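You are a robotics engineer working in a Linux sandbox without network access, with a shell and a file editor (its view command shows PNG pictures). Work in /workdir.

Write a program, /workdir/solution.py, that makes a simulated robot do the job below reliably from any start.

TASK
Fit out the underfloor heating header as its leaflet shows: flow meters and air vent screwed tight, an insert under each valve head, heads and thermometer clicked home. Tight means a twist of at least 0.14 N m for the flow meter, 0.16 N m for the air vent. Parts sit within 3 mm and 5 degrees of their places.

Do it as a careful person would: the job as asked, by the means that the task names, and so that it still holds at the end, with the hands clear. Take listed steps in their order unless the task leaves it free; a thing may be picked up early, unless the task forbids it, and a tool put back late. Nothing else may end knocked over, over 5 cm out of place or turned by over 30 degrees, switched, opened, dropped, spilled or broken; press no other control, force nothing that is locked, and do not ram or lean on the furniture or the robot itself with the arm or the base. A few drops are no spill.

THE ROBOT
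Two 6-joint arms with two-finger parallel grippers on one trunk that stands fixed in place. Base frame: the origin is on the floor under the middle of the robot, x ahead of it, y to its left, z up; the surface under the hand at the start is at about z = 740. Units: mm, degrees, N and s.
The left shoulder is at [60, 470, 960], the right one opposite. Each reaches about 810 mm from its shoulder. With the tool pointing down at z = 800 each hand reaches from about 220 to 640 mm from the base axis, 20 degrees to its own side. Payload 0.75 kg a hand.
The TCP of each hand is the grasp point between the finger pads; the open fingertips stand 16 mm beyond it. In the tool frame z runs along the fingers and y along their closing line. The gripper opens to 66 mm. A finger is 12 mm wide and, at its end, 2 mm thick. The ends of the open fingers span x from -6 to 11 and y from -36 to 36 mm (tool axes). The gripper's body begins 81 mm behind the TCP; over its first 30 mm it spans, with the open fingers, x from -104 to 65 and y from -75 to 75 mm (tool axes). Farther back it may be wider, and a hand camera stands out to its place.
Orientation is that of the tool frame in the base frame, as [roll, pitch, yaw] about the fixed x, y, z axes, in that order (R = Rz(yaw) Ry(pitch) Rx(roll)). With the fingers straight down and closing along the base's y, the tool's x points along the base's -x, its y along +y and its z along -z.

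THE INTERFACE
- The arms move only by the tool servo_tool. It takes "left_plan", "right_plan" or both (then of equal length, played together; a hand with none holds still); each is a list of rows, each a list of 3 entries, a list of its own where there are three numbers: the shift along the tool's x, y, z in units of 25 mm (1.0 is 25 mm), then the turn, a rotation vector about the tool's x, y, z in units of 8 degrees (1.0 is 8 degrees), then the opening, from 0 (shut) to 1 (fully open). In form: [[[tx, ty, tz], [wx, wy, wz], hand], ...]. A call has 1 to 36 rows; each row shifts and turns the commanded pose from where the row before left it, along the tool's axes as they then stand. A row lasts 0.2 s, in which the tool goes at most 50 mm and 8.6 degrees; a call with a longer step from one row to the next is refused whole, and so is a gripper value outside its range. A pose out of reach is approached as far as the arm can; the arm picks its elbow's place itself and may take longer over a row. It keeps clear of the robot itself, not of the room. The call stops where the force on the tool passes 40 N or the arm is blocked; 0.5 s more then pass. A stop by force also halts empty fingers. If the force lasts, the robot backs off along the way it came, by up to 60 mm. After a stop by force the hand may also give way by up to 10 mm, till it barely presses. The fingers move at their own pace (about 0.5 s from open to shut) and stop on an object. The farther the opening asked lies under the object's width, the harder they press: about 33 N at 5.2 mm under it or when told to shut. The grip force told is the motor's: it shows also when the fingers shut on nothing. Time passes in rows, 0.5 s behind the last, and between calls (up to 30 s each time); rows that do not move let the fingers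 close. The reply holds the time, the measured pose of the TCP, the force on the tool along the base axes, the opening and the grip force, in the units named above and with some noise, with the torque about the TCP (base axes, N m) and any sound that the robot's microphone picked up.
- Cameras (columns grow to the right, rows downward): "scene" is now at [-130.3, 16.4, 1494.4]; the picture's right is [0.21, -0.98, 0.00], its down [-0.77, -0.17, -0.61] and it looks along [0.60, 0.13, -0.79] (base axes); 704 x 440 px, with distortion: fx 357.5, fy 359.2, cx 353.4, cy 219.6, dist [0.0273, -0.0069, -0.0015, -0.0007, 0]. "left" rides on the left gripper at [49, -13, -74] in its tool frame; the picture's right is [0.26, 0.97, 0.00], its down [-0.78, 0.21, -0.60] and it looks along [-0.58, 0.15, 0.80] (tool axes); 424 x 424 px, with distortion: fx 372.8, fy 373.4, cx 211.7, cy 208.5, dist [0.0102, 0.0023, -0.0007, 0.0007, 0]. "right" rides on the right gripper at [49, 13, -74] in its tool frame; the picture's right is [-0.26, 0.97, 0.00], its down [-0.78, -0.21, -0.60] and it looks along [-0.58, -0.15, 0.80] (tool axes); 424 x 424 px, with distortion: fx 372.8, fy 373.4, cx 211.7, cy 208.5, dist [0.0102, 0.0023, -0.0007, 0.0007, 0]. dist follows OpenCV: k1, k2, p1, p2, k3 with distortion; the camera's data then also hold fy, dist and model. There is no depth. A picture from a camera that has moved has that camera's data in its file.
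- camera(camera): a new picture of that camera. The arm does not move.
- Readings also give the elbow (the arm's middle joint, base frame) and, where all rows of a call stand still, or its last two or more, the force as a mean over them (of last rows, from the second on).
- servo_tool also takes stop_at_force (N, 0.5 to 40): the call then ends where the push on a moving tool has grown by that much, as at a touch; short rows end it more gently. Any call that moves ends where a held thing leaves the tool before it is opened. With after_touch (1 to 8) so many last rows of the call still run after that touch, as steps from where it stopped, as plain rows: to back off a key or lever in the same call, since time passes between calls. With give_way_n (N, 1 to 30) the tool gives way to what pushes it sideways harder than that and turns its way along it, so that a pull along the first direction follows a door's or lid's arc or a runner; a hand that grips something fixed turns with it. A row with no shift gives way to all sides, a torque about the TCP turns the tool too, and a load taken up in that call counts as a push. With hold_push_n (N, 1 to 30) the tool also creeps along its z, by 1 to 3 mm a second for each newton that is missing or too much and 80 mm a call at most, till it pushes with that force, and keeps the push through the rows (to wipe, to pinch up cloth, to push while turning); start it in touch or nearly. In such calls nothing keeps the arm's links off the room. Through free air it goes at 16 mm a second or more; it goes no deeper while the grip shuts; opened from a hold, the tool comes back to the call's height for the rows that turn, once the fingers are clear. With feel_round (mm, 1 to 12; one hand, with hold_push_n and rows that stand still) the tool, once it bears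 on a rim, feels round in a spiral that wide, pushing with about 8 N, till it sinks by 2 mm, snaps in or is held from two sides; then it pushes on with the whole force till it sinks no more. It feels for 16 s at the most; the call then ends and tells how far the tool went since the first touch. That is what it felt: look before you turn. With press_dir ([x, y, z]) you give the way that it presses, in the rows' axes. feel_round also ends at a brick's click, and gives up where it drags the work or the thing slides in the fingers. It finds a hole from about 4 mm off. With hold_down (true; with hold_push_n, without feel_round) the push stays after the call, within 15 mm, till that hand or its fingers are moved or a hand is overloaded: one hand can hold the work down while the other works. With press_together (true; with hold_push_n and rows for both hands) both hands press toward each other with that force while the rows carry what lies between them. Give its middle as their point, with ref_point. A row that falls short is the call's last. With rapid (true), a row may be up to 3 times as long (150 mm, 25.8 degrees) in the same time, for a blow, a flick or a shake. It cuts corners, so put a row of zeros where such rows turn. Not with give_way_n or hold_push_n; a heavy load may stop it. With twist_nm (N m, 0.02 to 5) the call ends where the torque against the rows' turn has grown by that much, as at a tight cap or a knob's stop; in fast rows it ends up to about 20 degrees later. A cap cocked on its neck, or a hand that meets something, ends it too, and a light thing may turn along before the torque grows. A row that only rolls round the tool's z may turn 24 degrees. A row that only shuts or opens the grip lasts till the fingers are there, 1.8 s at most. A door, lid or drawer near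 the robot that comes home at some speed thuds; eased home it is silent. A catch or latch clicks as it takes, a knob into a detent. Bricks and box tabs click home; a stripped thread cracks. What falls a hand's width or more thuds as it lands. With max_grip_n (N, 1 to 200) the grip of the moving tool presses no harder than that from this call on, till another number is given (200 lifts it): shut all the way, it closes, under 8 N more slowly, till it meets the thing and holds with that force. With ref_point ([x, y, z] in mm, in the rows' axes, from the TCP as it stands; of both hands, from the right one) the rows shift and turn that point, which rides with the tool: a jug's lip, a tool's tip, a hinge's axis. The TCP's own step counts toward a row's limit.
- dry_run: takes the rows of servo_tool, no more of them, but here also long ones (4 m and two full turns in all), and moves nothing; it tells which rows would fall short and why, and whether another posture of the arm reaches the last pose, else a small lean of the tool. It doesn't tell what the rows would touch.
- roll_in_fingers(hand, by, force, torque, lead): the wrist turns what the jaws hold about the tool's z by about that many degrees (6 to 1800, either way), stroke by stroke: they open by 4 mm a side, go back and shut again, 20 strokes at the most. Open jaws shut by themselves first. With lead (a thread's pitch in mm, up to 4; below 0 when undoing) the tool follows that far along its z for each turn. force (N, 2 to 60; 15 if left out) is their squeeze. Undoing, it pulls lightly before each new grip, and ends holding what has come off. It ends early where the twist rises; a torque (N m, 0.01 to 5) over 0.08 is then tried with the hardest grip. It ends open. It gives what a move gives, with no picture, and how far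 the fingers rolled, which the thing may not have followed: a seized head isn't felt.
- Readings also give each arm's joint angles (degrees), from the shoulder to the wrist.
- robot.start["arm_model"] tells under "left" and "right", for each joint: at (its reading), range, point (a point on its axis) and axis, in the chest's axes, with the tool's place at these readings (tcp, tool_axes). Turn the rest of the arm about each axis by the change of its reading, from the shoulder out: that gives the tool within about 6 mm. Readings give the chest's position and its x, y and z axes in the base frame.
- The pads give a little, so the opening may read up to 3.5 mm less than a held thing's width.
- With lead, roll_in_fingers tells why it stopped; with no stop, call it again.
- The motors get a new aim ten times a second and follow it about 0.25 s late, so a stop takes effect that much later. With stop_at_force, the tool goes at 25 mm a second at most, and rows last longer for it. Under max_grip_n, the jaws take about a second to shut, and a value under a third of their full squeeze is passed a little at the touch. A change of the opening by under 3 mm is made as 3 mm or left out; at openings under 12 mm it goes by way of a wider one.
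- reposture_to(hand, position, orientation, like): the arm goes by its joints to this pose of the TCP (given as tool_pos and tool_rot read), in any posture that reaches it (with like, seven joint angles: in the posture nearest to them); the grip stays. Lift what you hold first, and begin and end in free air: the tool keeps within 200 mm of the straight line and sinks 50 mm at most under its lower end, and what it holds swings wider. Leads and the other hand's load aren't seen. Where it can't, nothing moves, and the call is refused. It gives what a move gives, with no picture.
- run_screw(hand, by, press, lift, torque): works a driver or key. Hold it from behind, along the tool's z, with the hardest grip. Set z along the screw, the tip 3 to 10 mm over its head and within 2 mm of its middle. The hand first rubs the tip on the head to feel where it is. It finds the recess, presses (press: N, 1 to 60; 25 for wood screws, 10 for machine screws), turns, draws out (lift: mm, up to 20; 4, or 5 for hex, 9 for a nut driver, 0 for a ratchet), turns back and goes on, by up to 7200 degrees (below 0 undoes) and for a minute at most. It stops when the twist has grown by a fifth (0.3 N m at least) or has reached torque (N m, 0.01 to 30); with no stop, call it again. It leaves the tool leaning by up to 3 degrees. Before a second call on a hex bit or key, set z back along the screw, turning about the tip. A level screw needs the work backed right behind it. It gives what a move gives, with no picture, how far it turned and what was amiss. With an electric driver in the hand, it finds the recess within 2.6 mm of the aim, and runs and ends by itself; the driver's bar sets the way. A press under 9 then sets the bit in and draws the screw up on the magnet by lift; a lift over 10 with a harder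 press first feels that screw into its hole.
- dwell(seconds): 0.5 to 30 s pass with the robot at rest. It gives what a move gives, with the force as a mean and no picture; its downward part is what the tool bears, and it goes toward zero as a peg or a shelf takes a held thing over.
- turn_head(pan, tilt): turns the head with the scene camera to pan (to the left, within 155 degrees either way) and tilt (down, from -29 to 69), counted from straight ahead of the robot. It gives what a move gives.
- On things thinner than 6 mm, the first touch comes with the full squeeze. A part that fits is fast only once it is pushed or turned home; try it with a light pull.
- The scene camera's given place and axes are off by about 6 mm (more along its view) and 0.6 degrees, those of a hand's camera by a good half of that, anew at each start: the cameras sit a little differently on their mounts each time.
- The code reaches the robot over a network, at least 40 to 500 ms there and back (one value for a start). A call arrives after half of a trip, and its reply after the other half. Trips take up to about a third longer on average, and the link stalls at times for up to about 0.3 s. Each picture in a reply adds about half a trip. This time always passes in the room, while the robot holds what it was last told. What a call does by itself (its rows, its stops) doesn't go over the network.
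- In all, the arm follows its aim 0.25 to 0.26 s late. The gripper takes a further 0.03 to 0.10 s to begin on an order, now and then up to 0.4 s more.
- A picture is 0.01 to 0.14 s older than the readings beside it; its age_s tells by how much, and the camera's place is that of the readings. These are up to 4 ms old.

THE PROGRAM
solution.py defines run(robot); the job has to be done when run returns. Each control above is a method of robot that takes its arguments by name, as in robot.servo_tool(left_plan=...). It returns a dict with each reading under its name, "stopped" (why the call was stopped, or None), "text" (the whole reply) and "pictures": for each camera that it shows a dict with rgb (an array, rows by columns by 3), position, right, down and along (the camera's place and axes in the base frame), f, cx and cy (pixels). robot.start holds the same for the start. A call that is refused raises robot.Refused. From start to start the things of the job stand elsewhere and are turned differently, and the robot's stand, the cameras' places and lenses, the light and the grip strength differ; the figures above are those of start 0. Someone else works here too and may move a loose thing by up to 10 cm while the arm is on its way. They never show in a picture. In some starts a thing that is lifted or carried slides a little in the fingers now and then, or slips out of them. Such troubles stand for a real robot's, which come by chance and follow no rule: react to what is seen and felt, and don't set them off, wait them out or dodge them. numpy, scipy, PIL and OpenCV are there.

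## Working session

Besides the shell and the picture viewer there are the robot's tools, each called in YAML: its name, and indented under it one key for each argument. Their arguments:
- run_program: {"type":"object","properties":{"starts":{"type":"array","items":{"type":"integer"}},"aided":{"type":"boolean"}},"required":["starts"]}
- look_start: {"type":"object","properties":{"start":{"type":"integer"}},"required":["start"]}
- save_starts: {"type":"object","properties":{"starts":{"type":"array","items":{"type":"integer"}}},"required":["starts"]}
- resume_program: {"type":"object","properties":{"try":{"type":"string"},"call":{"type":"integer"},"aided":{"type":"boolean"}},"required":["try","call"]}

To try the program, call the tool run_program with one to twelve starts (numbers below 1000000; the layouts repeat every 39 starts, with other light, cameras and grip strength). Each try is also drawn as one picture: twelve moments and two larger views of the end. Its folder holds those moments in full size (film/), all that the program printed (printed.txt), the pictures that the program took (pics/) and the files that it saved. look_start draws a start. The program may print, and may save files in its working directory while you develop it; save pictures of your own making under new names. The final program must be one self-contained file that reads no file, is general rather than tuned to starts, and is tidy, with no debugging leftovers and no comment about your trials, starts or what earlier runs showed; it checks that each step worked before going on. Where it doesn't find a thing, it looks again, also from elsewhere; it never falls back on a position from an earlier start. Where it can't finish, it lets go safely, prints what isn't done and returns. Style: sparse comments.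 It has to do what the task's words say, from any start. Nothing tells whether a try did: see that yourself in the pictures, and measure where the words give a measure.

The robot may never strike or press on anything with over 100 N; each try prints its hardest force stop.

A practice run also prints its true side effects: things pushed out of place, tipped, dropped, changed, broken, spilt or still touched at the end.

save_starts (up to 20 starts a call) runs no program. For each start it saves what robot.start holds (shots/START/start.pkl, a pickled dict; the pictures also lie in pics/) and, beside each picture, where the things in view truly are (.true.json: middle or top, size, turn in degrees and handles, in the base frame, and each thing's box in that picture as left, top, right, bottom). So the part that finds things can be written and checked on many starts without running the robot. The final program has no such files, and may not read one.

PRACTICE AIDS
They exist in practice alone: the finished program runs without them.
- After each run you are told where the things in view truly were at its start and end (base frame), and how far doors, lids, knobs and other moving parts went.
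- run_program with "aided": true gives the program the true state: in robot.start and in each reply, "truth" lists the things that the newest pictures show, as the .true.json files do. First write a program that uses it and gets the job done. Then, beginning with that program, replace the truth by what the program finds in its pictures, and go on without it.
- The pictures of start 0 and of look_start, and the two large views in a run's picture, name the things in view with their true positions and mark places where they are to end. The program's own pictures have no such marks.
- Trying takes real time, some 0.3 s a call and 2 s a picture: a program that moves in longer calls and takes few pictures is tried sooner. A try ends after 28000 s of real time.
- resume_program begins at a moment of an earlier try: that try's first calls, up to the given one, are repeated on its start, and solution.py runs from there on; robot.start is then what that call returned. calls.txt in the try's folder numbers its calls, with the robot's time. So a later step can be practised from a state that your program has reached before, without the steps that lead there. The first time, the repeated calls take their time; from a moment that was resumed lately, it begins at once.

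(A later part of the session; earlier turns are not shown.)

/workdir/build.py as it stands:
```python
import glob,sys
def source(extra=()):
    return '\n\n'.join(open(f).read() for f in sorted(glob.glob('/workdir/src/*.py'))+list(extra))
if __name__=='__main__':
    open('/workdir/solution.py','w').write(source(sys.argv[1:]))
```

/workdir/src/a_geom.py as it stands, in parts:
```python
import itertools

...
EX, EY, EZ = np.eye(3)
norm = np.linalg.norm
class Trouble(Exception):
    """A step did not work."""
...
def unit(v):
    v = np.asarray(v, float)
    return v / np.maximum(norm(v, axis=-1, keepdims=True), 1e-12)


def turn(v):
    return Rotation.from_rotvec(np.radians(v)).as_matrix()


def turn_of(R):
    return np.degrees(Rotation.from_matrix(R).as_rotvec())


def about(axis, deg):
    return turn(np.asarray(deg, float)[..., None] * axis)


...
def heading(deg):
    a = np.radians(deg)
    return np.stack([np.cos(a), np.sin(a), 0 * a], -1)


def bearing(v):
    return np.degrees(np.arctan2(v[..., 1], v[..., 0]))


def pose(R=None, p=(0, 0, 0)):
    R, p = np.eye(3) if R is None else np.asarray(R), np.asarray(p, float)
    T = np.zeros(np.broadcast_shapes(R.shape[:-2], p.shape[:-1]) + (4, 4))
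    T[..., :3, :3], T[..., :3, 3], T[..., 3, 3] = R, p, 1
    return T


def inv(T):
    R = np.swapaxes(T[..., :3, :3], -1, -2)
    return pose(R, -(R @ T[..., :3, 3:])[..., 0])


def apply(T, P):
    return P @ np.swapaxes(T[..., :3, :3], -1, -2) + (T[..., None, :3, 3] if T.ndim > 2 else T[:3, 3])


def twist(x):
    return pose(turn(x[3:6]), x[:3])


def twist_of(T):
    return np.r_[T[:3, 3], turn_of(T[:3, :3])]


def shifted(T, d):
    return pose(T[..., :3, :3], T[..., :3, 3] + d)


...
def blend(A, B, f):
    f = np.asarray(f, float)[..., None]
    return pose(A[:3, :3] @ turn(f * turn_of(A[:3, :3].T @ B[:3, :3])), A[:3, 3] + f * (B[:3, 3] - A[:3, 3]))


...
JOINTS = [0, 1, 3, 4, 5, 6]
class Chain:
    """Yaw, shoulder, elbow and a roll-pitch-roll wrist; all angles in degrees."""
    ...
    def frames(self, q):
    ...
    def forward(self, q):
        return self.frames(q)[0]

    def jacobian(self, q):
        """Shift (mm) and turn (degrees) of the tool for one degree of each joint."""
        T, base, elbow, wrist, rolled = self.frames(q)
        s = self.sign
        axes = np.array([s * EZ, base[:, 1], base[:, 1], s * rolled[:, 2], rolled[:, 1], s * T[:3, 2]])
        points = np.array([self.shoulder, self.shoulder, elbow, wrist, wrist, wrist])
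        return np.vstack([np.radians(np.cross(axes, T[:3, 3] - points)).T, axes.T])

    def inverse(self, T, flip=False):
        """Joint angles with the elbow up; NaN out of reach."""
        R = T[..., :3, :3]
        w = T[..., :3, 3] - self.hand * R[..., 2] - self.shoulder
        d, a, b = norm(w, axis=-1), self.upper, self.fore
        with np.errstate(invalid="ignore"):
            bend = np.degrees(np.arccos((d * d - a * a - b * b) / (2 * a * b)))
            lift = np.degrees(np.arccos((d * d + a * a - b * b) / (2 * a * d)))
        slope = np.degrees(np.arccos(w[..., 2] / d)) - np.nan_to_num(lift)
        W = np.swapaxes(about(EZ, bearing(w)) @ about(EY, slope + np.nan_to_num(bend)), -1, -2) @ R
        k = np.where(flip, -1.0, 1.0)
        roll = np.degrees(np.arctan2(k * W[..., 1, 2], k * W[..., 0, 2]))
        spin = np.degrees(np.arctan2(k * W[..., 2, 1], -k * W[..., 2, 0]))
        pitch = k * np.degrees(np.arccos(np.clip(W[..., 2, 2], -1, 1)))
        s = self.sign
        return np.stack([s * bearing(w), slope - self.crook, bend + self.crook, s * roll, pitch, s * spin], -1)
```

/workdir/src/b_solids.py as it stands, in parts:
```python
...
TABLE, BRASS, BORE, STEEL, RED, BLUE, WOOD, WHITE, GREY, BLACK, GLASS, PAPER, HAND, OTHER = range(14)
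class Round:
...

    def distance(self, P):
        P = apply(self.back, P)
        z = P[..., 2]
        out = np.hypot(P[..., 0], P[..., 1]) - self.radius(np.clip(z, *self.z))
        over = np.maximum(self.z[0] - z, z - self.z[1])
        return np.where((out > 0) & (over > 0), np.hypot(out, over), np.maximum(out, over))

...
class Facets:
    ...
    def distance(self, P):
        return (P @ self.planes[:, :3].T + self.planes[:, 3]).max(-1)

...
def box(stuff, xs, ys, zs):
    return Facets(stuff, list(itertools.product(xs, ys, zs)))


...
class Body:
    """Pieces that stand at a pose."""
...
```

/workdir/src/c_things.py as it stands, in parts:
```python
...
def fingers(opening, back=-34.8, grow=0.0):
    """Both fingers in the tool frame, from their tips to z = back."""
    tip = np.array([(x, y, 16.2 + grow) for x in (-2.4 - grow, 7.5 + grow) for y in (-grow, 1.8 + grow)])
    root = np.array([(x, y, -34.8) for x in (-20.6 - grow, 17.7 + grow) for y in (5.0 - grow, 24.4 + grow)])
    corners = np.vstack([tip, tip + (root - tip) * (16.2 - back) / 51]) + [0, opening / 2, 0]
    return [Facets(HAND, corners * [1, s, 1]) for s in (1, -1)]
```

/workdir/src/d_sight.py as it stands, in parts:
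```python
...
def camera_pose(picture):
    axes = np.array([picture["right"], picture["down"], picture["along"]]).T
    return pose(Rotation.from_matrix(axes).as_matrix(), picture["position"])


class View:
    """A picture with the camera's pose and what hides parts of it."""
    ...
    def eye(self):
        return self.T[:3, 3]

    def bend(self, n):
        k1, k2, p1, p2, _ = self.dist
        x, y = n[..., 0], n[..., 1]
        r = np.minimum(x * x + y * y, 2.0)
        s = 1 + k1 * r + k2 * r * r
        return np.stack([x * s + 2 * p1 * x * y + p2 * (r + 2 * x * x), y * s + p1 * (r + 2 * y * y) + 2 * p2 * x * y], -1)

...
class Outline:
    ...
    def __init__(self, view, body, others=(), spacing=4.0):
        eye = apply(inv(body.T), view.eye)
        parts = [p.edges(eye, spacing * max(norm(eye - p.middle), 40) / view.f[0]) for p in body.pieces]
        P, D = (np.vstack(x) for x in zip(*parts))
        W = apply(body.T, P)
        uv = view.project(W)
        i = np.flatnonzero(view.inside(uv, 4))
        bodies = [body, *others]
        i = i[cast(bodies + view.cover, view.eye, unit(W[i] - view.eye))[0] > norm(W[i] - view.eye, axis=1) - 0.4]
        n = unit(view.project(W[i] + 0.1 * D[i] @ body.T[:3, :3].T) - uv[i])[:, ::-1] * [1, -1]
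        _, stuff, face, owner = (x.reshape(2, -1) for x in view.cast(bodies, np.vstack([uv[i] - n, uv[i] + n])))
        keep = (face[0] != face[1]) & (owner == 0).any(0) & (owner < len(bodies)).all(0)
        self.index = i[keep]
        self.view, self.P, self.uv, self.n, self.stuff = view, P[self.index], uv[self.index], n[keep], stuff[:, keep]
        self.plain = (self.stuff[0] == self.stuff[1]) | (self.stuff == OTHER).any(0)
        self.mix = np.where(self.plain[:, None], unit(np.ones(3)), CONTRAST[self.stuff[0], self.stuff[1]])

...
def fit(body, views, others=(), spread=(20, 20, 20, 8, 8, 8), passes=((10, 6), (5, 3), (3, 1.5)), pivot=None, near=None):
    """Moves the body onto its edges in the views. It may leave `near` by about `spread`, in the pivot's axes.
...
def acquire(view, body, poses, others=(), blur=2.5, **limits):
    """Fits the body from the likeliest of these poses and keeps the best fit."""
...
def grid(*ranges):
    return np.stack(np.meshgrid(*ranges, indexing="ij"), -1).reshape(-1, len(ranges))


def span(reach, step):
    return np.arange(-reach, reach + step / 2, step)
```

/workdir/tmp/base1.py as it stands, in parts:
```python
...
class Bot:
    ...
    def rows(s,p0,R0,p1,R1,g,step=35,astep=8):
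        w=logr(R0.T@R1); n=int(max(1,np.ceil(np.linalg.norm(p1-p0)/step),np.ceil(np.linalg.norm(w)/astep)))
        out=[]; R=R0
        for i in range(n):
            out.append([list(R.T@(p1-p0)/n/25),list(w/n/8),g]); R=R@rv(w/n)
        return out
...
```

```bash
cd /workdir && cat > tmp/lag2.py <<'EOF'
exec(open('tmp/lib.py').read()); exec(open('tmp/ba.py').read())
def load(ch,q):
    T,base,el,wr,ro=ch.frames(q); com=wr+80*T[:3,2]; sh=ch.shoulder; r=lambda p,o:(p-o)@base[:,0]
    g=np.array([0,(r(com,sh)+.8*r((el+wr)/2,sh)+.8*r((el+sh)/2,sh))/1000,(r(com,el)+.8*r((el+wr)/2,el))/500,0,0,0])
    g[3:]=-np.cross(ch.jacobian(q)[3:,3:].T,T[:3,2])[:,2]; return g
for s in(0,3,7):
    st,log,pics=pickle.load(open(f'runs/007_start{s}/log.pkl','rb'))
    for h in('left','right'):
        ch=Chain(st['arm_model'][h],st['chest position']); L=[l for l in log if l[0]==h]; rows=[[] for _ in range(6)]
        for a,b in zip(L,L[1:]):
            g=load(ch,b[4]); mv=b[4]-a[4]
            for j in range(6):
                if abs(mv[j])>.5: w=np.sign(mv[j]); rows[j].append([1,g[j],w,w*abs(g[j]),b[3][j]-b[4][j]])
        print(s,h)
        for j in range(6):
            R=np.array(rows[j]); A=R[:,:4]; x=np.linalg.solve(A.T@A+np.diag([1e-3,.03,1e-3,.03]),A.T@R[:,4]); print('  J',j+1,len(R),x,'res',(R[:,4]-A@x).std().round(3),'g',R[:,1].min().round(2),R[:,1].max().round(2))
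print(log[10][5]['text'])
EOF
python3 tmp/lag2.py
```

```text
0 left
  J 1 16 [-0.03  0.    0.15  0.  ] res 0.079 g 0.0 0.0
  J 2 16 [ 0.73 -1.55  0.26  1.1 ] res 0.102 g 0.34 1.02
  J 3 17 [-0.49  0.77 -0.62  1.26] res 0.248 g 0.71 0.92
  J 4 28 [ 0.58 -1.86 -0.84  2.36] res 1.023 g -0.08 0.43
  J 5 20 [-0.04 -0.5   0.38 -0.23] res 0.274 g -0.06 0.71
  J 6 37 [-0.23  0.   -0.48  0.  ] res 1.032 g -0.0 -0.0
0 right
  J 1 18 [0.16 0.   0.13 0.  ] res 0.147 g 0.0 0.0
  J 2 18 [ 0.81 -1.33  0.42  0.98] res 0.096 g 0.34 1.02
  J 3 18 [ 0.02 -0.34  0.05  0.5 ] res 0.151 g 0.71 0.92
  J 4 17 [-0.66  0.66 -0.36  1.53] res 0.53 g -0.35 0.43
  J 5 18 [ 0.1  -0.17  0.33 -0.21] res 0.171 g -0.06 0.69
  J 6 19 [0.7  0.   0.05 0.  ] res 0.763 g -0.0 -0.0
3 left
  J 1 15 [0.13 0.   0.04 0.  ] res 0.157 g 0.0 0.0
  J 2 15 [ 0.74 -1.26  0.59  0.57] res 0.075 g 0.34 1.02
  J 3 15 [-0.52  0.44  0.94 -0.58] res 0.1 g 0.71 0.92
  J 4 25 [-1.8   3.17  0.01  0.52] res 1.376 g -0.08 0.43
  J 5 15 [ 0.05 -0.5   0.24 -0.2 ] res 0.128 g -0.06 0.68
  J 6 27 [ 1.42  0.   -0.32  0.  ] res 1.378 g -0.0 -0.0
3 right
  J 1 16 [0.02 0.   0.09 0.  ] res 0.066 g 0.0 0.0
  J 2 16 [ 0.68 -1.61  0.75  0.5 ] res 0.075 g 0.35 1.02
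  J 3 16 [-0.77  1.1   1.02 -0.83] res 0.175 g 0.71 0.91
  J 4 15 [ 0.92 -2.7  -0.33  0.91] res 1.257 g -0.07 0.43
  J 5 16 [ 0.05 -0.47  0.11  0.04] res 0.187 g -0.06 0.72
  J 6 16 [-0.41  0.    0.21  0.  ] res 1.361 g -0.0 -0.0
7 left
  J 1 15 [0.17 0.   0.13 0.  ] res 0.148 g 0.0 0.0
  J 2 15 [ 0.98 -1.44  0.33  0.96] res 0.101 g 0.34 1.01
  J 3 16 [-0.52  0.42  0.13  0.3 ] res 0.179 g 0.71 0.92
  J 4 28 [-1.68  3.38 -0.45  1.17] res 1.215 g -0.08 0.43
  J 5 18 [ 0.23 -0.8   0.1   0.12] res 0.211 g -0.05 0.71
  J 6 28 [ 1.49  0.   -0.5   0.  ] res 1.302 g -0.0 -0.0
7 right
  J 1 16 [0.01 0.   0.13 0.  ] res 0.072 g 0.0 0.0
  J 2 16 [ 0.82 -1.93  0.53  0.84] res 0.129 g 0.35 1.02
  J 3 16 [-1.14  1.43  0.2   0.15] res 0.21 g 0.71 0.91
  J 4 14 [ 1.87 -3.42 -0.16  0.89] res 1.298 g -0.07 0.44
  J 5 16 [ 0.04 -0.24 -0.04  0.33] res 0.239 g -0.06 0.73
  J 6 15 [-0.92  0.   -0.11  0.  ] res 1.381 g -0.0 -0.0
t: 27.4
left_tool_pos: [450.2, 62.3, 936.5]
left_tool_rot: [-179.8, 50.6, 130.4]
left_ft_force: [-11.1, 9.9, 0.6]
left_mean force: [-11.23, 9.74, 0.91]
left_wrist_torque: [-0.2, -0.26, 0.17]
left_grip_width: 66.0
left_gripper_force: 0.1
left_joint angles: [44.9, 19.5, 0.0, 102.6, 27.9, 8.3, -30.7]
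left_elbow: [171.0, 360.0, 1222.9]
right_tool_pos: [282.0, -330.5, 998.0]
right_tool_rot: [-179.6, -0.4, 179.9]
right_ft_force: [10.7, 5.8, 1.8]
right_mean force: [11.19, 5.39, 2.87]
right_wrist_torque: [-0.13, 0.31, 0.03]
right_grip_width: 66.0
right_gripper_force: 0.1
right_joint angles: [32.2, -16.6, 0.0, 119.4, -0.1, 77.7, 32.3]
right_elbow: [36.1, -484.9, 1265.0]
left joints allow a turn about the tool's z of: [150.0, -210.0]
chest position: [-0.0, -0.1, 960.0]
chest axes: [[1.0, 0.0, 0.0], [0.0, 1.0, 0.0], [0.0, 0.0, 1.0]]
head pan, tilt: [-19.8, 61.8]
```

```bash
cd /workdir && cat > tmp/lag3.py <<'EOF'
exec(open('tmp/lib.py').read()); exec(open('tmp/ba.py').read())
for s in(3,):
    st,log,pics=pickle.load(open(f'runs/007_start{s}/log.pkl','rb'))
    for h in('left','right'):
        ch=Chain(st['arm_model'][h],st['chest position']); L=[l for l in log if l[0]==h]
        for a,b in zip(L,L[1:]):
            r=b[5]; J=ch.jacobian(b[4]); w=np.r_[r[h+'_ft_force'],np.array(r[h+'_wrist_torque'])]; tau=np.degrees(J[:3].T)@w[:3]/1000+J[3:].T@w[3:]
            print(h[0],b[1].ljust(5),b[4].round(1),'mv',(b[4]-a[4]).round(1),'lag',b[3]-b[4],'tau',tau)
EOF
python3 tmp/lag3.py | cut -c1-215
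```

```text
l big   [ 40.5   8.9 112.3   2.4  62.1  10.8] mv [ 1.2  2.3 -2.1  1.7  2.7  1.7] lag [ 0.22  0.84 -0.65 -0.32  0.35  0.47] tau [-0.04  1.12  4.81 -0.26  2.31 -0.05]
l big   [ 39.2   6.8 114.3   0.6  59.7   9. ] mv [-1.3 -2.1  2.  -1.8 -2.4 -1.8] lag [-0.01 -0.93  0.4  -0.63 -0.29  0.2 ] tau [ 0.4  -0.86 -5.24  0.39 -2.72  0.09]
l big   [ 37.6   2.9 117.3  -1.4  56.5   6.6] mv [-1.6 -3.9  3.  -2.  -3.2 -2.3] lag [ 0.1  -0.92  0.39 -0.73 -0.07  0.45] tau [ 0.12 -0.26 -4.75  0.18 -2.65  0.1 ]
l big   [ 39.    5.  115.4   0.6  59.    8.6] mv [ 1.4  2.  -1.8  2.   2.5  2. ] lag [ 0.18  0.93 -0.76 -0.6   0.42  0.59] tau [ 0.2   1.24  5.23 -0.1   2.62 -0.1 ]
l       [ 45.   19.6 102.9  27.5   8.8 -30. ] mv [  6.   14.7 -12.5  26.9 -50.2 -38.6] lag [ 0.15  0.85 -0.73 -0.74 -0.44  0.31] tau [ 0.32 -0.08  3.91 -0.03  1.88  0.07]
l big   [ 46.5  23.5  99.9  29.   11.5 -27.6] mv [ 1.6  3.8 -3.   1.5  2.7  2.3] lag [ 0.1   0.91 -0.68 -0.16 -0.16  0.07] tau [ 0.7  -0.03  4.23 -0.1   1.69  0.02]
l big   [ 45.2  21.8 101.9  28.9   8.8 -31.5] mv [-1.3 -1.7  2.  -0.1 -2.7 -3.9] lag [-0.09 -1.29  0.3  -2.18 -0.43  1.82] tau [-0.26  1.57 -3.38  0.03 -1.27 -0.06]
l big   [ 43.7  17.8 105.   28.4   5.6 -35.1] mv [-1.5 -4.   3.1 -0.5 -3.2 -3.6] lag [-0.11 -1.19  0.18 -3.76 -0.27  3.33] tau [-0.82  2.38 -2.64  0.09 -1.    0.07]
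l big   [ 44.9  19.6 102.9  28.3   8.4 -30.8] mv [ 1.2  1.8 -2.1 -0.1  2.8  4.3] lag [ 0.18  0.87 -0.74 -1.52 -0.04  1.16] tau [ 1.23 -0.66  3.1  -0.09  1.42 -0.06]
l small [ 45.1  19.9 102.7  27.7   8.5 -30.1] mv [ 0.2  0.3 -0.2 -0.6  0.1  0.7] lag [ 0.13  0.83 -0.71 -0.77  0.05  0.6 ] tau [ 0.96 -0.4   3.7  -0.18  1.53 -0.11]
l small [ 45.1  20.1 102.7  29.2   8.5 -31.3] mv [ 0.1  0.2  0.   1.6 -0.  -1.1] lag [ 0.18  0.88 -0.92 -2.18  0.26  1.87] tau [ 1.29 -0.98  3.24 -0.1   1.49 -0.06]
l small [ 45.2  20.3 102.6  31.6   8.7 -33.7] mv [ 0.1  0.2 -0.1  2.4  0.2 -2.4] lag [ 0.22  0.92 -0.99 -4.46  0.23  4.44] tau [ 2.06 -0.78  3.29 -0.07  1.52 -0.05]
l small [ 45.2  20.3 102.6  30.8   8.8 -33.1] mv [-0.  -0.  -0.  -0.9  0.1  0.6] lag [ 0.14  0.67 -0.79 -3.73 -0.03  3.7 ] tau [ 1.58 -0.05  3.86 -0.01  1.63  0.04]
l small [ 45.1  20.3 102.5  29.3   8.9 -31.5] mv [-0.   0.  -0.1 -1.4  0.1  1.6] lag [ 0.06  0.39 -0.53 -2.45 -0.37  1.97] tau [ 0.19  0.2   2.   -0.03  0.93  0.02]
l small [ 45.1  20.3 102.5  29.4   8.8 -31.9] mv [-0.1 -0.  -0.   0.1 -0.1 -0.4] lag [ 0.06  0.14 -0.31 -2.68 -0.5   2.24] tau [ 1.02  0.23  1.39 -0.07  0.7  -0.08]
l small [ 44.9  20.4 102.4  29.3   8.6 -32.4] mv [-0.1  0.1 -0.1 -0.2 -0.2 -0.5] lag [ 0.02 -0.33  0.11 -2.72 -0.61  2.53] tau [ 0.73  0.98  0.2   0.02  0.33 -0.01]
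l small [ 44.9  20.3 102.4  26.7   8.3 -30.2] mv [-0.  -0.1  0.1 -2.6 -0.4  2.2] lag [-0.1  -0.65  0.33 -0.31 -0.54  0.13] tau [-0.73  1.06 -2.54  0.08 -0.98  0.04]
l small [ 44.7  20.3 102.8  27.8   7.9 -31.5] mv [-0.2 -0.   0.4  1.1 -0.4 -1.3] lag [-0.05 -0.99  0.27 -1.65 -0.45  1.18] tau [-0.57  1.8  -2.84  0.12 -1.11  0.07]
l small [ 44.5  20.2 103.1  29.1   7.5 -33.5] mv [-0.2 -0.1  0.3  1.3 -0.4 -2. ] lag [ 0.02 -1.29  0.26 -3.2  -0.35  3.02] tau [-0.53  1.94 -3.21 -0.06 -1.23 -0.12]
l small [ 44.3  19.8 103.5  28.8   7.2 -33.5] mv [-0.2 -0.4  0.3 -0.3 -0.3  0. ] lag [ 0.09 -1.25  0.23 -3.08 -0.37  2.8 ] tau [-1.51  2.82 -2.38  0.03 -1.12  0.03]
l small [ 44.2  19.3 103.8  28.5   7.  -33.8] mv [-0.1 -0.5  0.4 -0.3 -0.2 -0.3] lag [ 0.01 -1.15  0.13 -2.96 -0.48  2.86] tau [-0.5   1.63 -3.27  0.01 -1.23 -0.04]
l small [ 44.1  19.  104.   26.    6.7 -31.5] mv [-0.1 -0.3  0.1 -2.5 -0.3  2.3] lag [-0.   -1.21  0.32 -0.7  -0.46  0.38] tau [-1.62  2.77 -2.18  0.06 -1.01  0.08]
l small [ 44.1  19.  104.   25.7   6.6 -31.4] mv [ 0.  -0.   0.  -0.3 -0.1  0.1] lag [-0.06 -1.34  0.38 -0.46 -0.48  0.2 ] tau [-0.86  2.25 -2.1   0.03 -1.01  0.02]
l small [ 43.9  18.7 104.2  30.2   6.6 -35.9] mv [-0.2 -0.2  0.2  4.5  0.  -4.5] lag [ 0.08 -1.23  0.29 -5.01 -0.61  4.67] tau [-0.22  2.   -3.23 -0.01 -1.18 -0.07]
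l small [ 43.7  18.6 104.3  29.2   6.5 -34.9] mv [-0.2 -0.1  0.1 -1.  -0.2  1.1] lag [ 0.2  -1.29  0.32 -4.11 -0.52  3.54] tau [-1.68  2.7  -2.42  0.08 -1.12  0.08]
l small [ 43.8  18.5 104.3  27.3   6.4 -33.2] mv [ 0.  -0.2  0.1 -1.9 -0.1  1.7] lag [ 0.11 -1.27  0.36 -2.27 -0.57  1.79] tau [-1.36  2.68 -2.25  0.06 -1.15  0.06]
l small [ 43.8  18.3 104.3  27.    6.5 -33.1] mv [ 0.  -0.2 -0.  -0.3  0.1  0.1] lag [ 0.05 -1.2   0.49 -2.02 -0.78  1.63] tau [-0.61  2.41 -2.79 -0.01 -1.37 -0.05]
l wait  [ 43.8  18.3 104.4  27.1   6.4 -33.3] mv [-0.  -0.   0.1  0.1 -0.1 -0.2] lag [ 0.05 -1.18  0.42 -2.12 -0.71  1.79] tau [-0.01  2.09 -2.95 -0.02 -1.24 -0.07]
l wait  [ 43.8  18.3 104.4  27.1   6.4 -33.3] mv [0. 0. 0. 0. 0. 0.] lag [ 0.05 -1.18  0.42 -2.12 -0.71  1.79] tau [ 0.    2.2  -2.78  0.02 -1.18 -0.03]
l wait  [ 43.8  18.3 104.4  27.1   6.4 -33.3] mv [0. 0. 0. 0. 0. 0.] lag [ 0.05 -1.18  0.42 -2.12 -0.71  1.79] tau [-0.91  2.23 -3.1  -0.06 -1.46 -0.08]
l       [ 53.1  41.9  59.3 -36.5  46.9  56.2] mv [  9.3  23.7 -45.1 -63.5  40.5  89.5] lag [ 0.16  0.64 -0.48 -0.44 -0.1   0.13] tau [-3.08  1.1   5.48  0.42  4.15  0.02]
l big   [ 54.6  45.9  56.3 -34.5  50.1  58. ] mv [ 1.5  3.9 -3.   1.9  3.1  1.8] lag [ 0.16  0.63 -0.46 -0.26 -0.22  0.45] tau [-1.85  1.46  5.41  0.41  4.03 -0.12]
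l big   [ 53.2  44.3  58.6 -36.2  47.   56.3] mv [-1.4 -1.6  2.3 -1.7 -3.1 -1.7] lag [ 0.02 -1.69  0.25 -0.66 -0.13  0.06] tau [ 2.57  0.28 -5.18 -0.2  -4.38  0.12]
l big   [ 51.6  40.3  61.3 -37.8  44.3  53.5] mv [-1.6 -3.9  2.8 -1.6 -2.6 -2.8] lag [ 0.13 -1.66  0.47 -1.15 -0.48  0.72] tau [ 2.86  0.51 -4.96 -0.24 -4.11  0.08]
l big   [ 53.1  42.1  59.2 -36.7  46.7  56. ] mv [ 1.4  1.8 -2.1  1.2  2.4  2.5] lag [ 0.21  0.49 -0.39 -0.24  0.13  0.35] tau [-1.72  1.31  4.13  0.26  2.89 -0.11]
l       [ 31.9 -16.9 119.5   0.7  77.4  32. ] mv [-21.2 -59.   60.3  37.3  30.7 -24. ] lag [ 0.61 -0.34  0.16 -0.68  0.24  0.46] tau [ 0.31 -0.4  -4.23  0.18 -2.81  0.02]
r       [ 39.1   5.  115.2   0.   59.3   9.4] mv [  6.8  21.3  -4.   -0.2 -18.4 -22.7] lag [ 0.03  0.85 -0.55 -0.04  0.1  -0.25] tau [-0.23  0.8   4.48  0.02  2.8   0.09]
r big   [ 40.6   9.1 112.1   1.8  62.2  11.2] mv [ 1.4  4.  -3.1  1.8  2.8  1.8] lag [ 0.11  0.74 -0.44  0.25  0.26  0.09] tau [-0.12  0.9   4.37 -0.25  2.21 -0.05]
r big   [ 39.2   7.2 114.1   0.2  59.8   9.3] mv [-1.3 -1.9  2.  -1.6 -2.4 -1.8] lag [-0.06 -1.3   0.61 -0.21 -0.39 -0.16] tau [ 0.28  0.09 -4.54  0.29 -2.8   0.07]
r big   [ 37.7   3.  117.5  -1.9  56.3   7.1] mv [-1.5 -4.2  3.4 -2.1 -3.5 -2.2] lag [-0.04 -1.04  0.19 -0.24  0.09 -0.06] tau [ 0.38  0.13 -4.12  0.31 -2.44  0.13]
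r big   [ 39.1   5.1 115.   -0.2  59.4   9. ] mv [ 1.4  2.  -2.5  1.6  3.   1.9] lag [ 0.08  0.81 -0.31  0.22  0.08  0.17] tau [-0.38  0.94  4.71 -0.33  2.33 -0.08]
r       [ 45.1  19.9 102.5  23.9   8.6 -26.9] mv [  6.   14.8 -12.5  24.2 -50.8 -35.9] lag [ 0.04  0.58 -0.27  2.83 -0.24 -2.79] tau [ 0.16 -1.07  3.12  0.01  1.64  0.07]
r big   [ 46.6  23.9  99.3  26.2  11.4 -25. ] mv [ 1.5  4.  -3.2  2.2  2.9  1.9] lag [ 0.03  0.48 -0.07  2.7  -0.1  -2.61] tau [ 0.3  -0.35  3.84 -0.05  1.55  0.06]
r big   [ 45.3  22.1 101.7  23.8   8.7 -26.7] mv [-1.3 -1.7  2.4 -2.4 -2.7 -1.7] lag [-0.19 -1.68  0.52  2.96 -0.38 -2.98] tau [-1.7   3.12 -2.48  0.09 -1.27  0.11]
r big   [ 43.7  18.2 104.5  22.2   6.  -29.5] mv [-1.6 -3.9  2.9 -1.6 -2.7 -2.8] lag [-0.08 -1.67  0.67  2.44 -0.65 -2.31] tau [-0.31  2.84 -2.33 -0.05 -1.   -0.07]
r big   [ 45.   19.8 102.6  28.6   8.2 -31.7] mv [ 1.3  1.5 -1.9  6.4  2.2 -2.2] lag [ 0.12  0.7  -0.45 -1.84  0.14  2.01] tau [ 1.6  -1.34  1.77 -0.03  0.87 -0.05]
r       [ 53.1  42.2  58.9 -37.   46.8  56.1] mv [  8.1  22.5 -43.8 -65.6  38.6  87.8] lag [ 0.17  0.35 -0.05  0.08  0.02  0.2 ] tau [-2.03 -0.02  3.16  0.24  2.81  0.05]
r big   [ 54.5  46.3  55.4 -34.7  50.2  57.8] mv [ 1.4  4.1 -3.4  2.3  3.4  1.7] lag [ 0.22  0.14  0.4  -0.1  -0.35  0.63] tau [-2.23  1.4   5.4   0.29  4.13 -0.13]
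r big   [ 53.4  44.9  58.3 -36.7  47.2  56.3] mv [-1.2 -1.5  2.9 -2.  -3.  -1.5] lag [-0.1  -2.29  0.48 -0.15 -0.33  0.05] tau [ 3.1   0.87 -4.52  0.03 -4.19  0.15]
r big   [ 51.7  40.8  61.4 -38.3  44.1  53.8] mv [-1.6 -4.   3.  -1.6 -3.1 -2.4] lag [ 0.05 -2.15  0.47 -0.68 -0.22  0.39] tau [ 2.36  2.55 -2.11  0.21 -2.73  0.08]
r big   [ 53.1  42.2  59.  -36.9  47.   56. ] mv [ 1.4  1.3 -2.4  1.5  2.9  2.1] lag [ 0.18  0.41 -0.14 -0.04 -0.16  0.34] tau [-2.51  0.91  5.31  0.28  4.07 -0.11]
r       [ 32.5 -16.4 119.3   0.1  77.2  32.5] mv [-20.5 -58.6  60.3  36.9  30.2 -23.5] lag [-0.07 -0.85  0.35 -0.06  0.41 -0.06] tau [ 0.37 -0.41 -4.49  0.2  -2.94  0.03]
```

```bash
cd /workdir && python3 - <<'EOF'
s=open('src/d_sight.py').read()
s=s.replace("& (owner < len(bodies)).all(0)\n","& (owner < len(bodies)).all(0) & (stuff != HAND).any(0)\n")
open('src/d_sight.py','w').write(s)
s=open('src/b_solids.py').read()
s=s.replace('''    def distance(self, P):
        P = apply(inv(self.T), P)
        return np.min([p.distance(P) for p in self.pieces], 0)

''','''
def gaps(P, bodies, cap=30.0):
    """Distance of each point to the nearest body, up to `cap`."""
    flat = P.reshape(-1, 3)
    gap = np.full(len(flat), cap)
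    for body in bodies:
        middles, sizes = np.array([p.middle for p in body.pieces]), np.array([p.size for p in body.pieces])
        middle = middles.mean(0)
        reach = (norm(middles - middle, axis=1) + sizes).max() + cap
        middle = apply(body.T, middle)
        i = np.flatnonzero(np.abs(flat[:, 1] - middle[1]) < reach)
        i = i[np.square(flat[i] - middle).sum(1) < reach ** 2]
        local = apply(inv(body.T), flat[i])
        for piece in body.pieces if len(i) else ():
            j = np.flatnonzero(np.square(local - piece.middle).sum(1) < (piece.size + cap) ** 2)
            gap[i[j]] = np.minimum(gap[i[j]], piece.distance(local[j]))
    return gap.reshape(P.shape[:-1])

''')
open('src/b_solids.py','w').write(s)
s=open('src/a_geom.py').read()
s=s.replace('''    def inverse(self, T, flip=False):
        """Joint angles with the elbow up; NaN out of reach."""''','''    def load(self, q):
        """A rough measure of the weight that each joint bears."""
        T, base, elbow, wrist, rolled = self.frames(q)
        z = T[..., :3, 2]
        e, w, h = (np.sum((p - self.shoulder) * base[..., 0], -1) for p in (elbow, wrist, wrist + 80 * z))
        tip = [-np.cross(axis, z)[..., 2] for axis in (self.sign * rolled[..., 2], rolled[..., 1])]
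        return np.stack([0 * e, (h + 0.4 * w + 0.8 * e) / 1000, (h + 0.4 * w - 1.4 * e) / 500, *tip, 0 * e], -1)

    def inverse(self, T):
        """Joint angles with the elbow up and the wrist bent down; NaN out of reach."""''')
s=s.replace('''        k = np.where(flip, -1.0, 1.0)
        roll = np.degrees(np.arctan2(k * W[..., 1, 2], k * W[..., 0, 2]))
        spin = np.degrees(np.arctan2(k * W[..., 2, 1], -k * W[..., 2, 0]))
        pitch = k * np.degrees''','''        roll = np.degrees(np.arctan2(W[..., 1, 2], W[..., 0, 2]))
        spin = np.degrees(np.arctan2(W[..., 2, 1], -W[..., 2, 0]))
        pitch = np.degrees''')
open('src/a_geom.py','w').write(s)
EOF
cat > src/e_arm.py <<'EOF'
# ---------------------------------------------------------------- the arms

OPEN = 66.0
PER_ROW = np.array([3.0, 2.5, 3.0, 5.0, 4.0, 6.0])


def lattice(corners, step):
    """Points on the faces of a six-sided block; its corners are given in the order of itertools.product."""
    c = np.reshape(corners, (2, 2, 2, 3)).astype(float)
    counts = [int(np.ceil(norm(np.diff(c, axis=k), axis=-1).max() / step)) + 1 for k in range(3)]
    f = grid(*(np.linspace(0, 1, n) for n in counts))
    f = f[np.isin(f, (0, 1)).any(1)]
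    w = np.stack([1 - f, f], -1)
    return np.einsum("ni,nj,nk,ijkc->nc", w[:, 0], w[:, 1], w[:, 2], c)


def hull(opening, side):
    """Points on the hand, and the room that each of them needs."""
    def block(xs, ys, zs, step=22):
        return lattice(list(itertools.product(xs, ys, zs)), step)

    tip = lattice(fingers(opening, -14)[0].corners, 6.5)
    root = fingers(opening)[0].corners[4:]
    finger = np.vstack([lattice(np.vstack([fingers(opening, -20)[0].corners[4:], root]), 13),
                        block((-28, 28), opening / 2 + np.array([4, 26]), (-70, -48), 20)])
    body = np.vstack([block((-36, 36), (-73, 73), (-97, -75)), block((-36, 36), (-40, 40), (-235, -120), 30),
                      block((38, 63), -13 * side + np.array([-14, 14]), (-98, -70), 16),
                      block((-108, -55), (-22, 22), (-135, -86), 25)])
    parts = [(tip, 0.0), (tip * [1, -1, 1], 0.0), (finger, 3.0), (finger * [1, -1, 1], 3.0), (body, 7.0)]
    return np.vstack([p for p, _ in parts]), np.concatenate([np.full(len(p), m) for p, m in parts])


class Slack:
    """Learns how far friction and weight leave each joint behind its command, for either way of moving."""

    def __init__(self):
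        self.x = np.array([[0, 0, 0.13, 0], [0.8, -1.5, 0.5, 0.8], [-0.1, 0, 0.1, 0.4],
                           [0, -0.3, 0.2, 0], [0.05, -0.45, 0.22, 0], [0, 0, 0.15, 0]])
        self.P = np.tile(np.diag(np.square([0.2, 0.25, 0.12, 0.2])), (6, 1, 1))

    @staticmethod
    def terms(load, way):
        return np.stack([np.ones_like(load), load, way, way * np.abs(load)], -1)

    def lag(self, load, way):
        return np.sum(self.terms(load, way) * self.x, -1)

    def doubt(self, amount):
        self.P[:, 0, 0] += np.square(amount)

    def learn(self, load, way, lag, noise):
        a = self.terms(load, way)
        Pa = np.einsum("jkl,jl->jk", self.P, a)
        gain = Pa / (np.sum(a * Pa, 1) + noise ** 2)[:, None]
        self.x += gain * np.clip(lag - self.lag(load, way), -1.5, 1.5)[:, None]
        self.P -= gain[:, :, None] * Pa[:, None]


class Arm:
    """Poses and joint angles are the true ones: the readings plus the calibrated offsets."""

    def __init__(self, robot, name):
        self.robot, self.name, self.side = robot, name, 1 if name == "left" else -1
        self.chain = Chain(robot.start["arm_model"][name], robot.start["chest position"])
        self.offset, self.slack, self.way = np.zeros(6), Slack(), np.zeros(6)
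        self.take(robot.start)
        self.command, self.synced = self.read, False
        self.given_mount = self.mount = inv(self.read) @ camera_pose(robot.start["pictures"][name])
        self.opening, self.force, self.heard = OPEN, 200, ""

    def take(self, reply):
        self.reply = reply
        turned = Rotation.from_euler("xyz", reply[self.name + "_tool_rot"], degrees=True).as_matrix()
        self.read = pose(turned, reply[self.name + "_tool_pos"])
        self.width = reply[self.name + "_grip_width"]
        rough = np.array(reply[self.name + "_joint angles"])[JOINTS]
        fine = self.chain.inverse(self.read)
        self.angles = fine if np.all(np.abs(fine - rough) < 2) else rough

    @property
    def q(self):
        return self.angles + self.offset

    @property
    def T(self):
        return self.chain.forward(self.q)

    def solve(self, T):
        return self.chain.inverse(T)

    def ease(self, q):
        """Degrees to the nearest joint limit, stretched elbow or straight wrist."""
        q = q - self.offset
        low, high = np.maximum(self.chain.limits[:, 0] + 4, [-110, -60, 24, -170, 12, -170]), self.chain.limits[:, 1] - 5
        return np.nan_to_num(np.minimum(q - low, high - q).min(-1), nan=-99.0)

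    def look(self):
        picture = self.robot.camera(camera=self.name)["pictures"][self.name]
        T = self.T
        return View(picture, T @ self.mount, [Body(fingers(self.width, -62, 0.5), T)])

    def send(self, aims, **options):
        """Plays commanded poses, one a row. Returns whether they were all played."""
        rows, last = [], self.command
        for aim in aims:
            x = twist_of(inv(last) @ aim)
            n = int(max(norm(x[:3]) / 48, norm(x[3:]) / 8.4)) + 1
            for T in blend(last, aim, np.arange(1, n + 1) / n):
                x, last = twist_of(inv(last) @ T), T
                rows.append([(x[:3] / 25).tolist(), (x[3:] / 8).tolist(), self.opening / OPEN])
        for k in range(0, len(rows), 36):
            self.take(self.robot.servo_tool(**{self.name + "_plan": rows[k:k + 36]}, max_grip_n=self.force, **options))
            self.heard += self.reply["text"]
            if self.reply["stopped"]:
                self.command, self.synced, self.way = self.read, False, np.zeros(6)
                self.slack.doubt(0.5)
                return False
        self.command = last
        return True

    def sync(self):
        """Makes the command known again; in free air only."""
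        if not self.synced:
            T = self.chain.forward(self.angles + self.slack.lag(self.chain.load(self.q), np.zeros(6)))
            rot = Rotation.from_matrix(T[:3, :3]).as_euler("xyz", degrees=True)
            self.take(self.robot.reposture_to(hand=self.name, position=T[:3, 3].tolist(), orientation=rot.tolist(),
                                              like=self.reply[self.name + "_joint angles"]))
            self.command, self.synced, self.way = T, True, np.zeros(6)

    def play(self, Q, free=True, extra=0.0, rest=0, **options):
        """Follows joint angles, one set a row, with the command led by the joints' slack."""
        Q, before = np.vstack([self.q, Q]), self.angles
        ways, way, turned = [], self.way, Q[0]
        for q in Q[1:]:
            moves = np.abs(q - turned) > 0.025
            way, turned = np.where(moves, np.sign(q - turned), way), np.where(moves, q, turned)
            ways.append(way)
        ways = np.array(ways[:1] + ways)
        aims = Q - self.offset + self.slack.lag(self.chain.load(Q), ways) + extra
        aims = np.vstack([aims[int(np.array_equal(ways[0], self.way)):]] + [aims[-1]] * rest)
        done = self.send(self.chain.forward(aims), **options)
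        if done:
            moved = np.abs(np.diff(Q, axis=0)).sum(0)
            self.slack.doubt(0.02 + 0.015 * np.sqrt(moved.max()))
            noise = 0.05 + np.array([0, 0, 0, 0.06, 0, 0.06]) / max(np.sin(np.radians(self.q[4])), 0.1)
            if free:
                slid = ((self.angles - before) * way > 0.06) | (moved > 1) | ((Q[-1] - self.q) * way > 0.1)
                self.slack.learn(self.chain.load(self.q), way, aims[-1] - self.angles, np.where(slid, noise, 99.0))
            self.way = way
        return done

    def joint_line(self, a, b, pace=1.0):
        n = int(np.abs((b - a) / PER_ROW).max() / pace) + 1
        return a + np.arange(1, n + 1)[:, None] / n * (b - a)

    def move(self, T, step=6.0, **options):
        """Goes straight to a pose, `step` mm a row."""
        x = twist_of(inv(self.T) @ T)
        n = int(max(norm(x[:3]), 3 * norm(x[3:])) / step) + 1
        Q = self.solve(blend(self.T, T, np.arange(1, n + 1) / n))
        if self.ease(Q).min() < -9:
            raise Trouble("a straight move leaves the arm's reach")
        return self.play(Q, **options)

    def error(self, T):
        return np.r_[T[:3, 3] - self.T[:3, 3], turn_of(T[:3, :3] @ self.T[:3, :3].T)]

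    def settle(self, T, within=0.5, tries=5):
        """Corrects until the readings show the pose."""
        weight = np.array([1, 1, 1, 0.6, 0.6, 0.6])
        for _ in range(tries):
            e = self.error(T) * weight
            if norm(e) < within:
                return True
            J = self.chain.jacobian(self.q) * weight[:, None]
            self.play([self.q + np.linalg.solve(J.T @ J + 0.05 * np.eye(6), J.T @ e)], rest=1)
        return norm(self.error(T) * weight) < within

    def hand(self, opening, force=200):
        self.opening, self.force = float(np.clip(opening, 0, OPEN)), force
        self.send([self.command])

    def room(self, T, bodies, opening=None, load=None, cap=30.0):
        """The least room round the hand, and round points that it carries, at each pose."""
        points, need = hull(self.width if opening is None else opening, self.side)
        if load is not None:
            points, need = np.vstack([points, load]), np.r_[need, np.zeros(len(load))]
        poses = T.reshape(-1, 4, 4)
        chunks = np.array_split(poses, len(poses) // 300 + 1)
        return np.concatenate([(gaps(apply(c, points), bodies, cap + 7) - need).min(-1) for c in chunks]).reshape(T.shape[:-2])

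    def travel(self, q, bodies, load=None, pace=1.0):
        """Goes by the joints, with the shoulder raised on the way as far as obstacles ask."""
        self.sync()
        lift, best = np.array([0, 1.0, 0, 0, 0, 0]), None
        ends = self.room(self.chain.forward(np.array([self.q, q])), bodies, load=load)
        for a, b in sorted(itertools.product((0, 5, 11, 20, 32), repeat=2), key=sum):
            stops = [self.q, self.q - a * lift, q - b * lift, q]
            Q = np.vstack([self.joint_line(u, v, pace) for u, v in zip(stops, stops[1:]) if norm(u - v) > 1e-6] or [q[None]])
            T = self.chain.forward(Q)
            way = np.cumsum(norm(np.diff(T[:, :3, 3], axis=0, prepend=self.T[None, :3, 3]), axis=1))
            need = np.minimum(25, np.minimum(ends[0] - 2 + way / 6, ends[1] - 2 + (way[-1] - way) / 6))
            spare = (self.room(T, bodies, load=load) - need).min()
            if best is None or spare > best[0]:
                best = spare, Q
            if spare >= 0:
                break
        if best[0] < -20:
            raise Trouble("no free way for the arm")
        if not self.play(best[1], rest=1):
            raise Trouble("the arm was stopped on its way: %s" % self.reply["stopped"])
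EOF
cat > src/f_calib.py <<'EOF'
# ---------------------------------------------------------------- calibration

def hand_poses(rng, n, tilts):
    """Random orientations of the tool, tilted from straight down by so many degrees."""
    lean = turn(heading(rng.uniform(0, 360, n)) * rng.uniform(*tilts, n)[:, None])
    return lean @ about(EZ, rng.uniform(0, 360, n)) @ np.diag([-1.0, 1, -1])


def viewpoints(arm, rng, target, distances, tilts, n=1500):
    """Reachable poses that put the target into the free part of the hand camera's picture."""
    R = hand_poses(rng, n, tilts)
    ray = unit(np.c_[rng.uniform(-0.1, 0.1, n), rng.uniform(-0.22, 0.02, n), np.ones(n)])
    seen = apply(arm.mount, ray * rng.uniform(*distances, n)[:, None])
    T = pose(R, target - (R @ seen[..., None])[..., 0])
    q = arm.solve(T)
    ok = (arm.ease(q) > 6) & (np.abs(q[:, 3]) < 110) & (np.abs(q[:, 5]) < 150)
    return T[ok], q[ok]


class Calibration:
    """Finds the header's pose, the joints' offsets and the cameras' mounts from views of the header and the fingers."""

    SPREAD = np.r_[25, 25, 4, 2, np.tile(np.r_[[2.5] * 6, 3, 3, 5, 0.4, 0.4, 0.4], 2)]

    def __init__(self, arms, header):
        self.arms, self.header, self.guess = arms, header, header.T[:3, 3] * [1, 1, 0] + TOP * EZ
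        self.x, self.sights, self.tips = np.zeros(28), [[] for _ in arms], [None for _ in arms]

    @staticmethod
    def whiten(information, floor):
        spread = np.linalg.inv(information + 1e-4 * np.eye(6)) + np.diag(np.square(floor))
        return np.linalg.cholesky(np.linalg.inv(spread)).T

    def unpack(self, x):
        own = x[4:].reshape(2, 12)
        mounts = [arm.given_mount @ twist(p[6:]) for arm, p in zip(self.arms, own)]
        return pose(about(EZ, x[3]), self.guess + x[:3]), own[:, :6], mounts

    def misfit(self, x):
        header, offsets, mounts = self.unpack(x)
        out = [x / self.SPREAD]
        for arm, offset, mount, sights, tips in zip(self.arms, offsets, mounts, self.sights, self.tips):
            if tips:
                out.append(tips[1] @ twist_of(inv(mount) @ tips[0]))
            if sights:
                angles, seen, weight = map(np.array, zip(*sights))
                E = inv(arm.chain.forward(angles + offset) @ mount) @ header @ seen
                out.append((weight @ np.c_[E[:, :3, 3], turn_of(E[:, :3, :3])][..., None]).ravel())
        return np.concatenate(out)

    def solve(self):
        self.x = least_squares(self.misfit, self.x, loss="soft_l1", f_scale=1.5, x_scale=self.SPREAD).x
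        self.header.T, offsets, mounts = self.unpack(self.x)
        for arm, offset, mount in zip(self.arms, offsets, mounts):
            arm.offset, arm.mount = offset, mount

    def see_fingers(self, arm, views):
        hand, backdrop = Body(fingers(arm.width, -55)), [Body([box(PAPER, (-900, 900), (-900, 900), (200, 210))])]
        views = [view.moved(arm.given_mount, ()) for view in views]
        limits = dict(spread=(3, 3, 5, 0.4, 0.4, 0.4), pivot=arm.given_mount, near=np.eye(4))
        shifts = grid(span(9, 0.75), span(9, 0.75), span(12, 2)) @ arm.given_mount[:3, :3].T
        acquire(views[0], hand, pose(None, shifts), backdrop, **limits)
        agreement, information = fit(hand, views, backdrop, passes=((4, 2.5), (3, 1.5)), **limits)
        if agreement > 0.3:
            floor = [0.25, 0.25, 0.4, 0.15, 0.15, 0.15]
            self.tips[self.arms.index(arm)] = inv(hand.T) @ arm.given_mount, self.whiten(information / len(views), floor)
            self.solve()
        return agreement

    def see_header(self, arm, view, others, doubt):
        """Adds a view in which the header may be off by `doubt` degrees."""
        body = Body(HEADER, self.header.T)
        if doubt > 1:
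            turns = grid(span(doubt, 0.6), span(doubt, 0.6), span(min(doubt, 6), 2))
            poses = view.T @ pose(turn(turns)) @ inv(view.T) @ body.T
            agreement, information = acquire(view, body, poses, others, spread=(40, 40, 40, 8, 8, 8), pivot=view.T)
        else:
            agreement, information = fit(body, [view], others, (3, 3, 3, 1, 1, 1), ((6, 4), (4, 2.5), (3, 1.5)), view.T)
        if agreement > 0.24:
            sight = arm.angles, inv(body.T) @ view.T, self.whiten(information, [0.2, 0.2, 0.2, 0.06, 0.06, 0.06])
            self.sights[self.arms.index(arm)].append(sight)
            self.solve()
        return agreement

    def best_views(self, arm, rng, bodies, count):
        """Postures that tell most about the offsets, in an order with little travel."""
        middle = apply(self.header.T, np.array([-10, 30.0 * arm.side, 55]))
        T, q = viewpoints(arm, rng, middle, (190, 300), (0, 65), 2500)
        eyes = (T @ arm.mount)[:, :3, 3]
        ok = (arm.room(T, bodies, OPEN, cap=60) > 45) & (unit(eyes - middle)[:, 2] > 0.45)
        q = q[ok]
        camera = arm.chain.forward(q) @ arm.mount
        moved = [arm.chain.forward(q + e) @ arm.mount for e in np.eye(6)] + [camera @ twist(e) for e in np.eye(6)]
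        moved += [shifted(camera, e) for e in np.eye(3)]
        E = inv(camera) @ np.array(moved)
        A = np.concatenate([E[..., :3, 3] / 0.6, turn_of(E[..., :3, :3].reshape(-1, 3, 3)).reshape(15, -1, 3) / 0.12], -1)
        gains, known, chosen = np.einsum("ank,bnk->nab", A, A), np.diag(1 / np.square([2.5] * 6 + [0.3] * 6 + [20, 20, 3])), []
        for _ in range(min(count, len(q))):
            k = np.linalg.slogdet(known + gains)[1].argmax()
            known, gains[k] = known + gains[k], 0
            chosen.append(q[k])
        order = [arm.q]
        while chosen:
            order.append(chosen.pop(int(np.argmin([np.abs((c - order[-1]) / PER_ROW).max() for c in chosen]))))
        return order[1:]
EOF
python3 - <<'EOF'
s=open('/workdir/src/d_sight.py').read()
s=s.replace('''    def bend(self, n):''','''    def moved(self, T, cover):
        view = copy.copy(self)
        view.T, view.cover = T, list(cover)
        return view

    def bend(self, n):''')
open('/workdir/src/d_sight.py','w').write(s)
s=open('/workdir/src/a_geom.py').read()
s=s.replace("import itertools","import copy\nimport itertools")
open('/workdir/src/a_geom.py','w').write(s)
EOF
cat > tmp/exp1.py <<'EOF'
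import pickle,time
np.set_printoptions(suppress=True,linewidth=220,precision=2)
def park(arm): return arm.solve(pose(np.diag([-1.,1,-1])@about(EZ,0),[300,400*arm.side,1020]))
def run(robot):
    rng=np.random.default_rng(0); arms=[Arm(robot,h) for h in('left','right')]
    p=robot.start['pictures']['scene']; v=View(p,camera_pose(p)); header=Body(HEADER,pose(None,[540,20,TOP]))
    a,_=acquire(v,header,pose(None,grid(span(160,5),span(200,5),[0])+[540,20,TOP]),[Body(BENCH,header.T)],blur=1.5,spread=(20,20,8,.7,.7,2))
    cal=Calibration(arms,header); cal.solve(); print('header',a,twist_of(header.T))
    world=lambda:[header,Body(LEAFLET,header.T),Body(BENCH,header.T)]
    for arm in arms: arm.travel(park(arm),world()); print('park',arm.error(arm.chain.forward(park(arm))),arm.reply['t'])
    log=[]
    for arm in arms:
        p=robot.start['pictures'][arm.name]; views=[View(p,np.eye(4))]; print('fingers',cal.see_fingers(arm,views),cal.x[4:].reshape(2,12)[:,6:])
        t=time.process_time(); Q=cal.best_views(arm,rng,world(),7); print('plan',time.process_time()-t)
        for k,q in enumerate(Q):
            arm.travel(q,world()); e=q-arm.q; v=arm.look(); views.append(v); t=time.process_time()
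            a=cal.see_header(arm,v,world()[1:],10 if k<2 else 5); print(arm.name,q.round(),'err',e,'agree',round(a,2),'hdr',twist_of(header.T)[[0,1,2,5]],'off',arm.offset,round(time.process_time()-t,1),arm.reply['t'])
            log.append((arm.name,v,arm.angles))
        print('fingers',cal.see_fingers(arm,views),cal.x[4:].reshape(2,12)[:,6:]); print('misfit',cal.misfit(cal.x)[28:].std())
        for tilt,port in((45,1),(55,2)):
            P=apply(header.T,np.array([FLOW_X,LOOPS_Y[port] if arm.side>0 else END_Y,150])); b=bearing(P-arm.chain.shoulder)
            T=pose(about(EZ,b+5)@about(EY,-tilt)@np.diag([-1.,1,-1]),P); q=arm.solve(T); print('q',q,arm.ease(q))
            if arm.ease(q)<-5: continue
            arm.travel(q,world()); print(' travel',arm.error(T))
            for dz in(0,-20,-3,-3,3,20):
                T=shifted(T,[0,0,dz])
                if dz: arm.move(T); print(' move',dz,arm.error(T))
                for i in range(4):
                    if arm.settle(T,.4,1): break
                    print('    settle',arm.error(T))
            print(arm.slack.x.T)
        arm.travel(park(arm),world())
    print(robot.dwell(seconds=.5)['t'])
    pickle.dump((cal.x,cal.guess,[(n,v.__dict__|{'cover':[]},a) for n,v,a in log]),open('log.pkl','wb'))
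EOF
python3 build.py tmp/exp1.py
```

```text
(no output)
```

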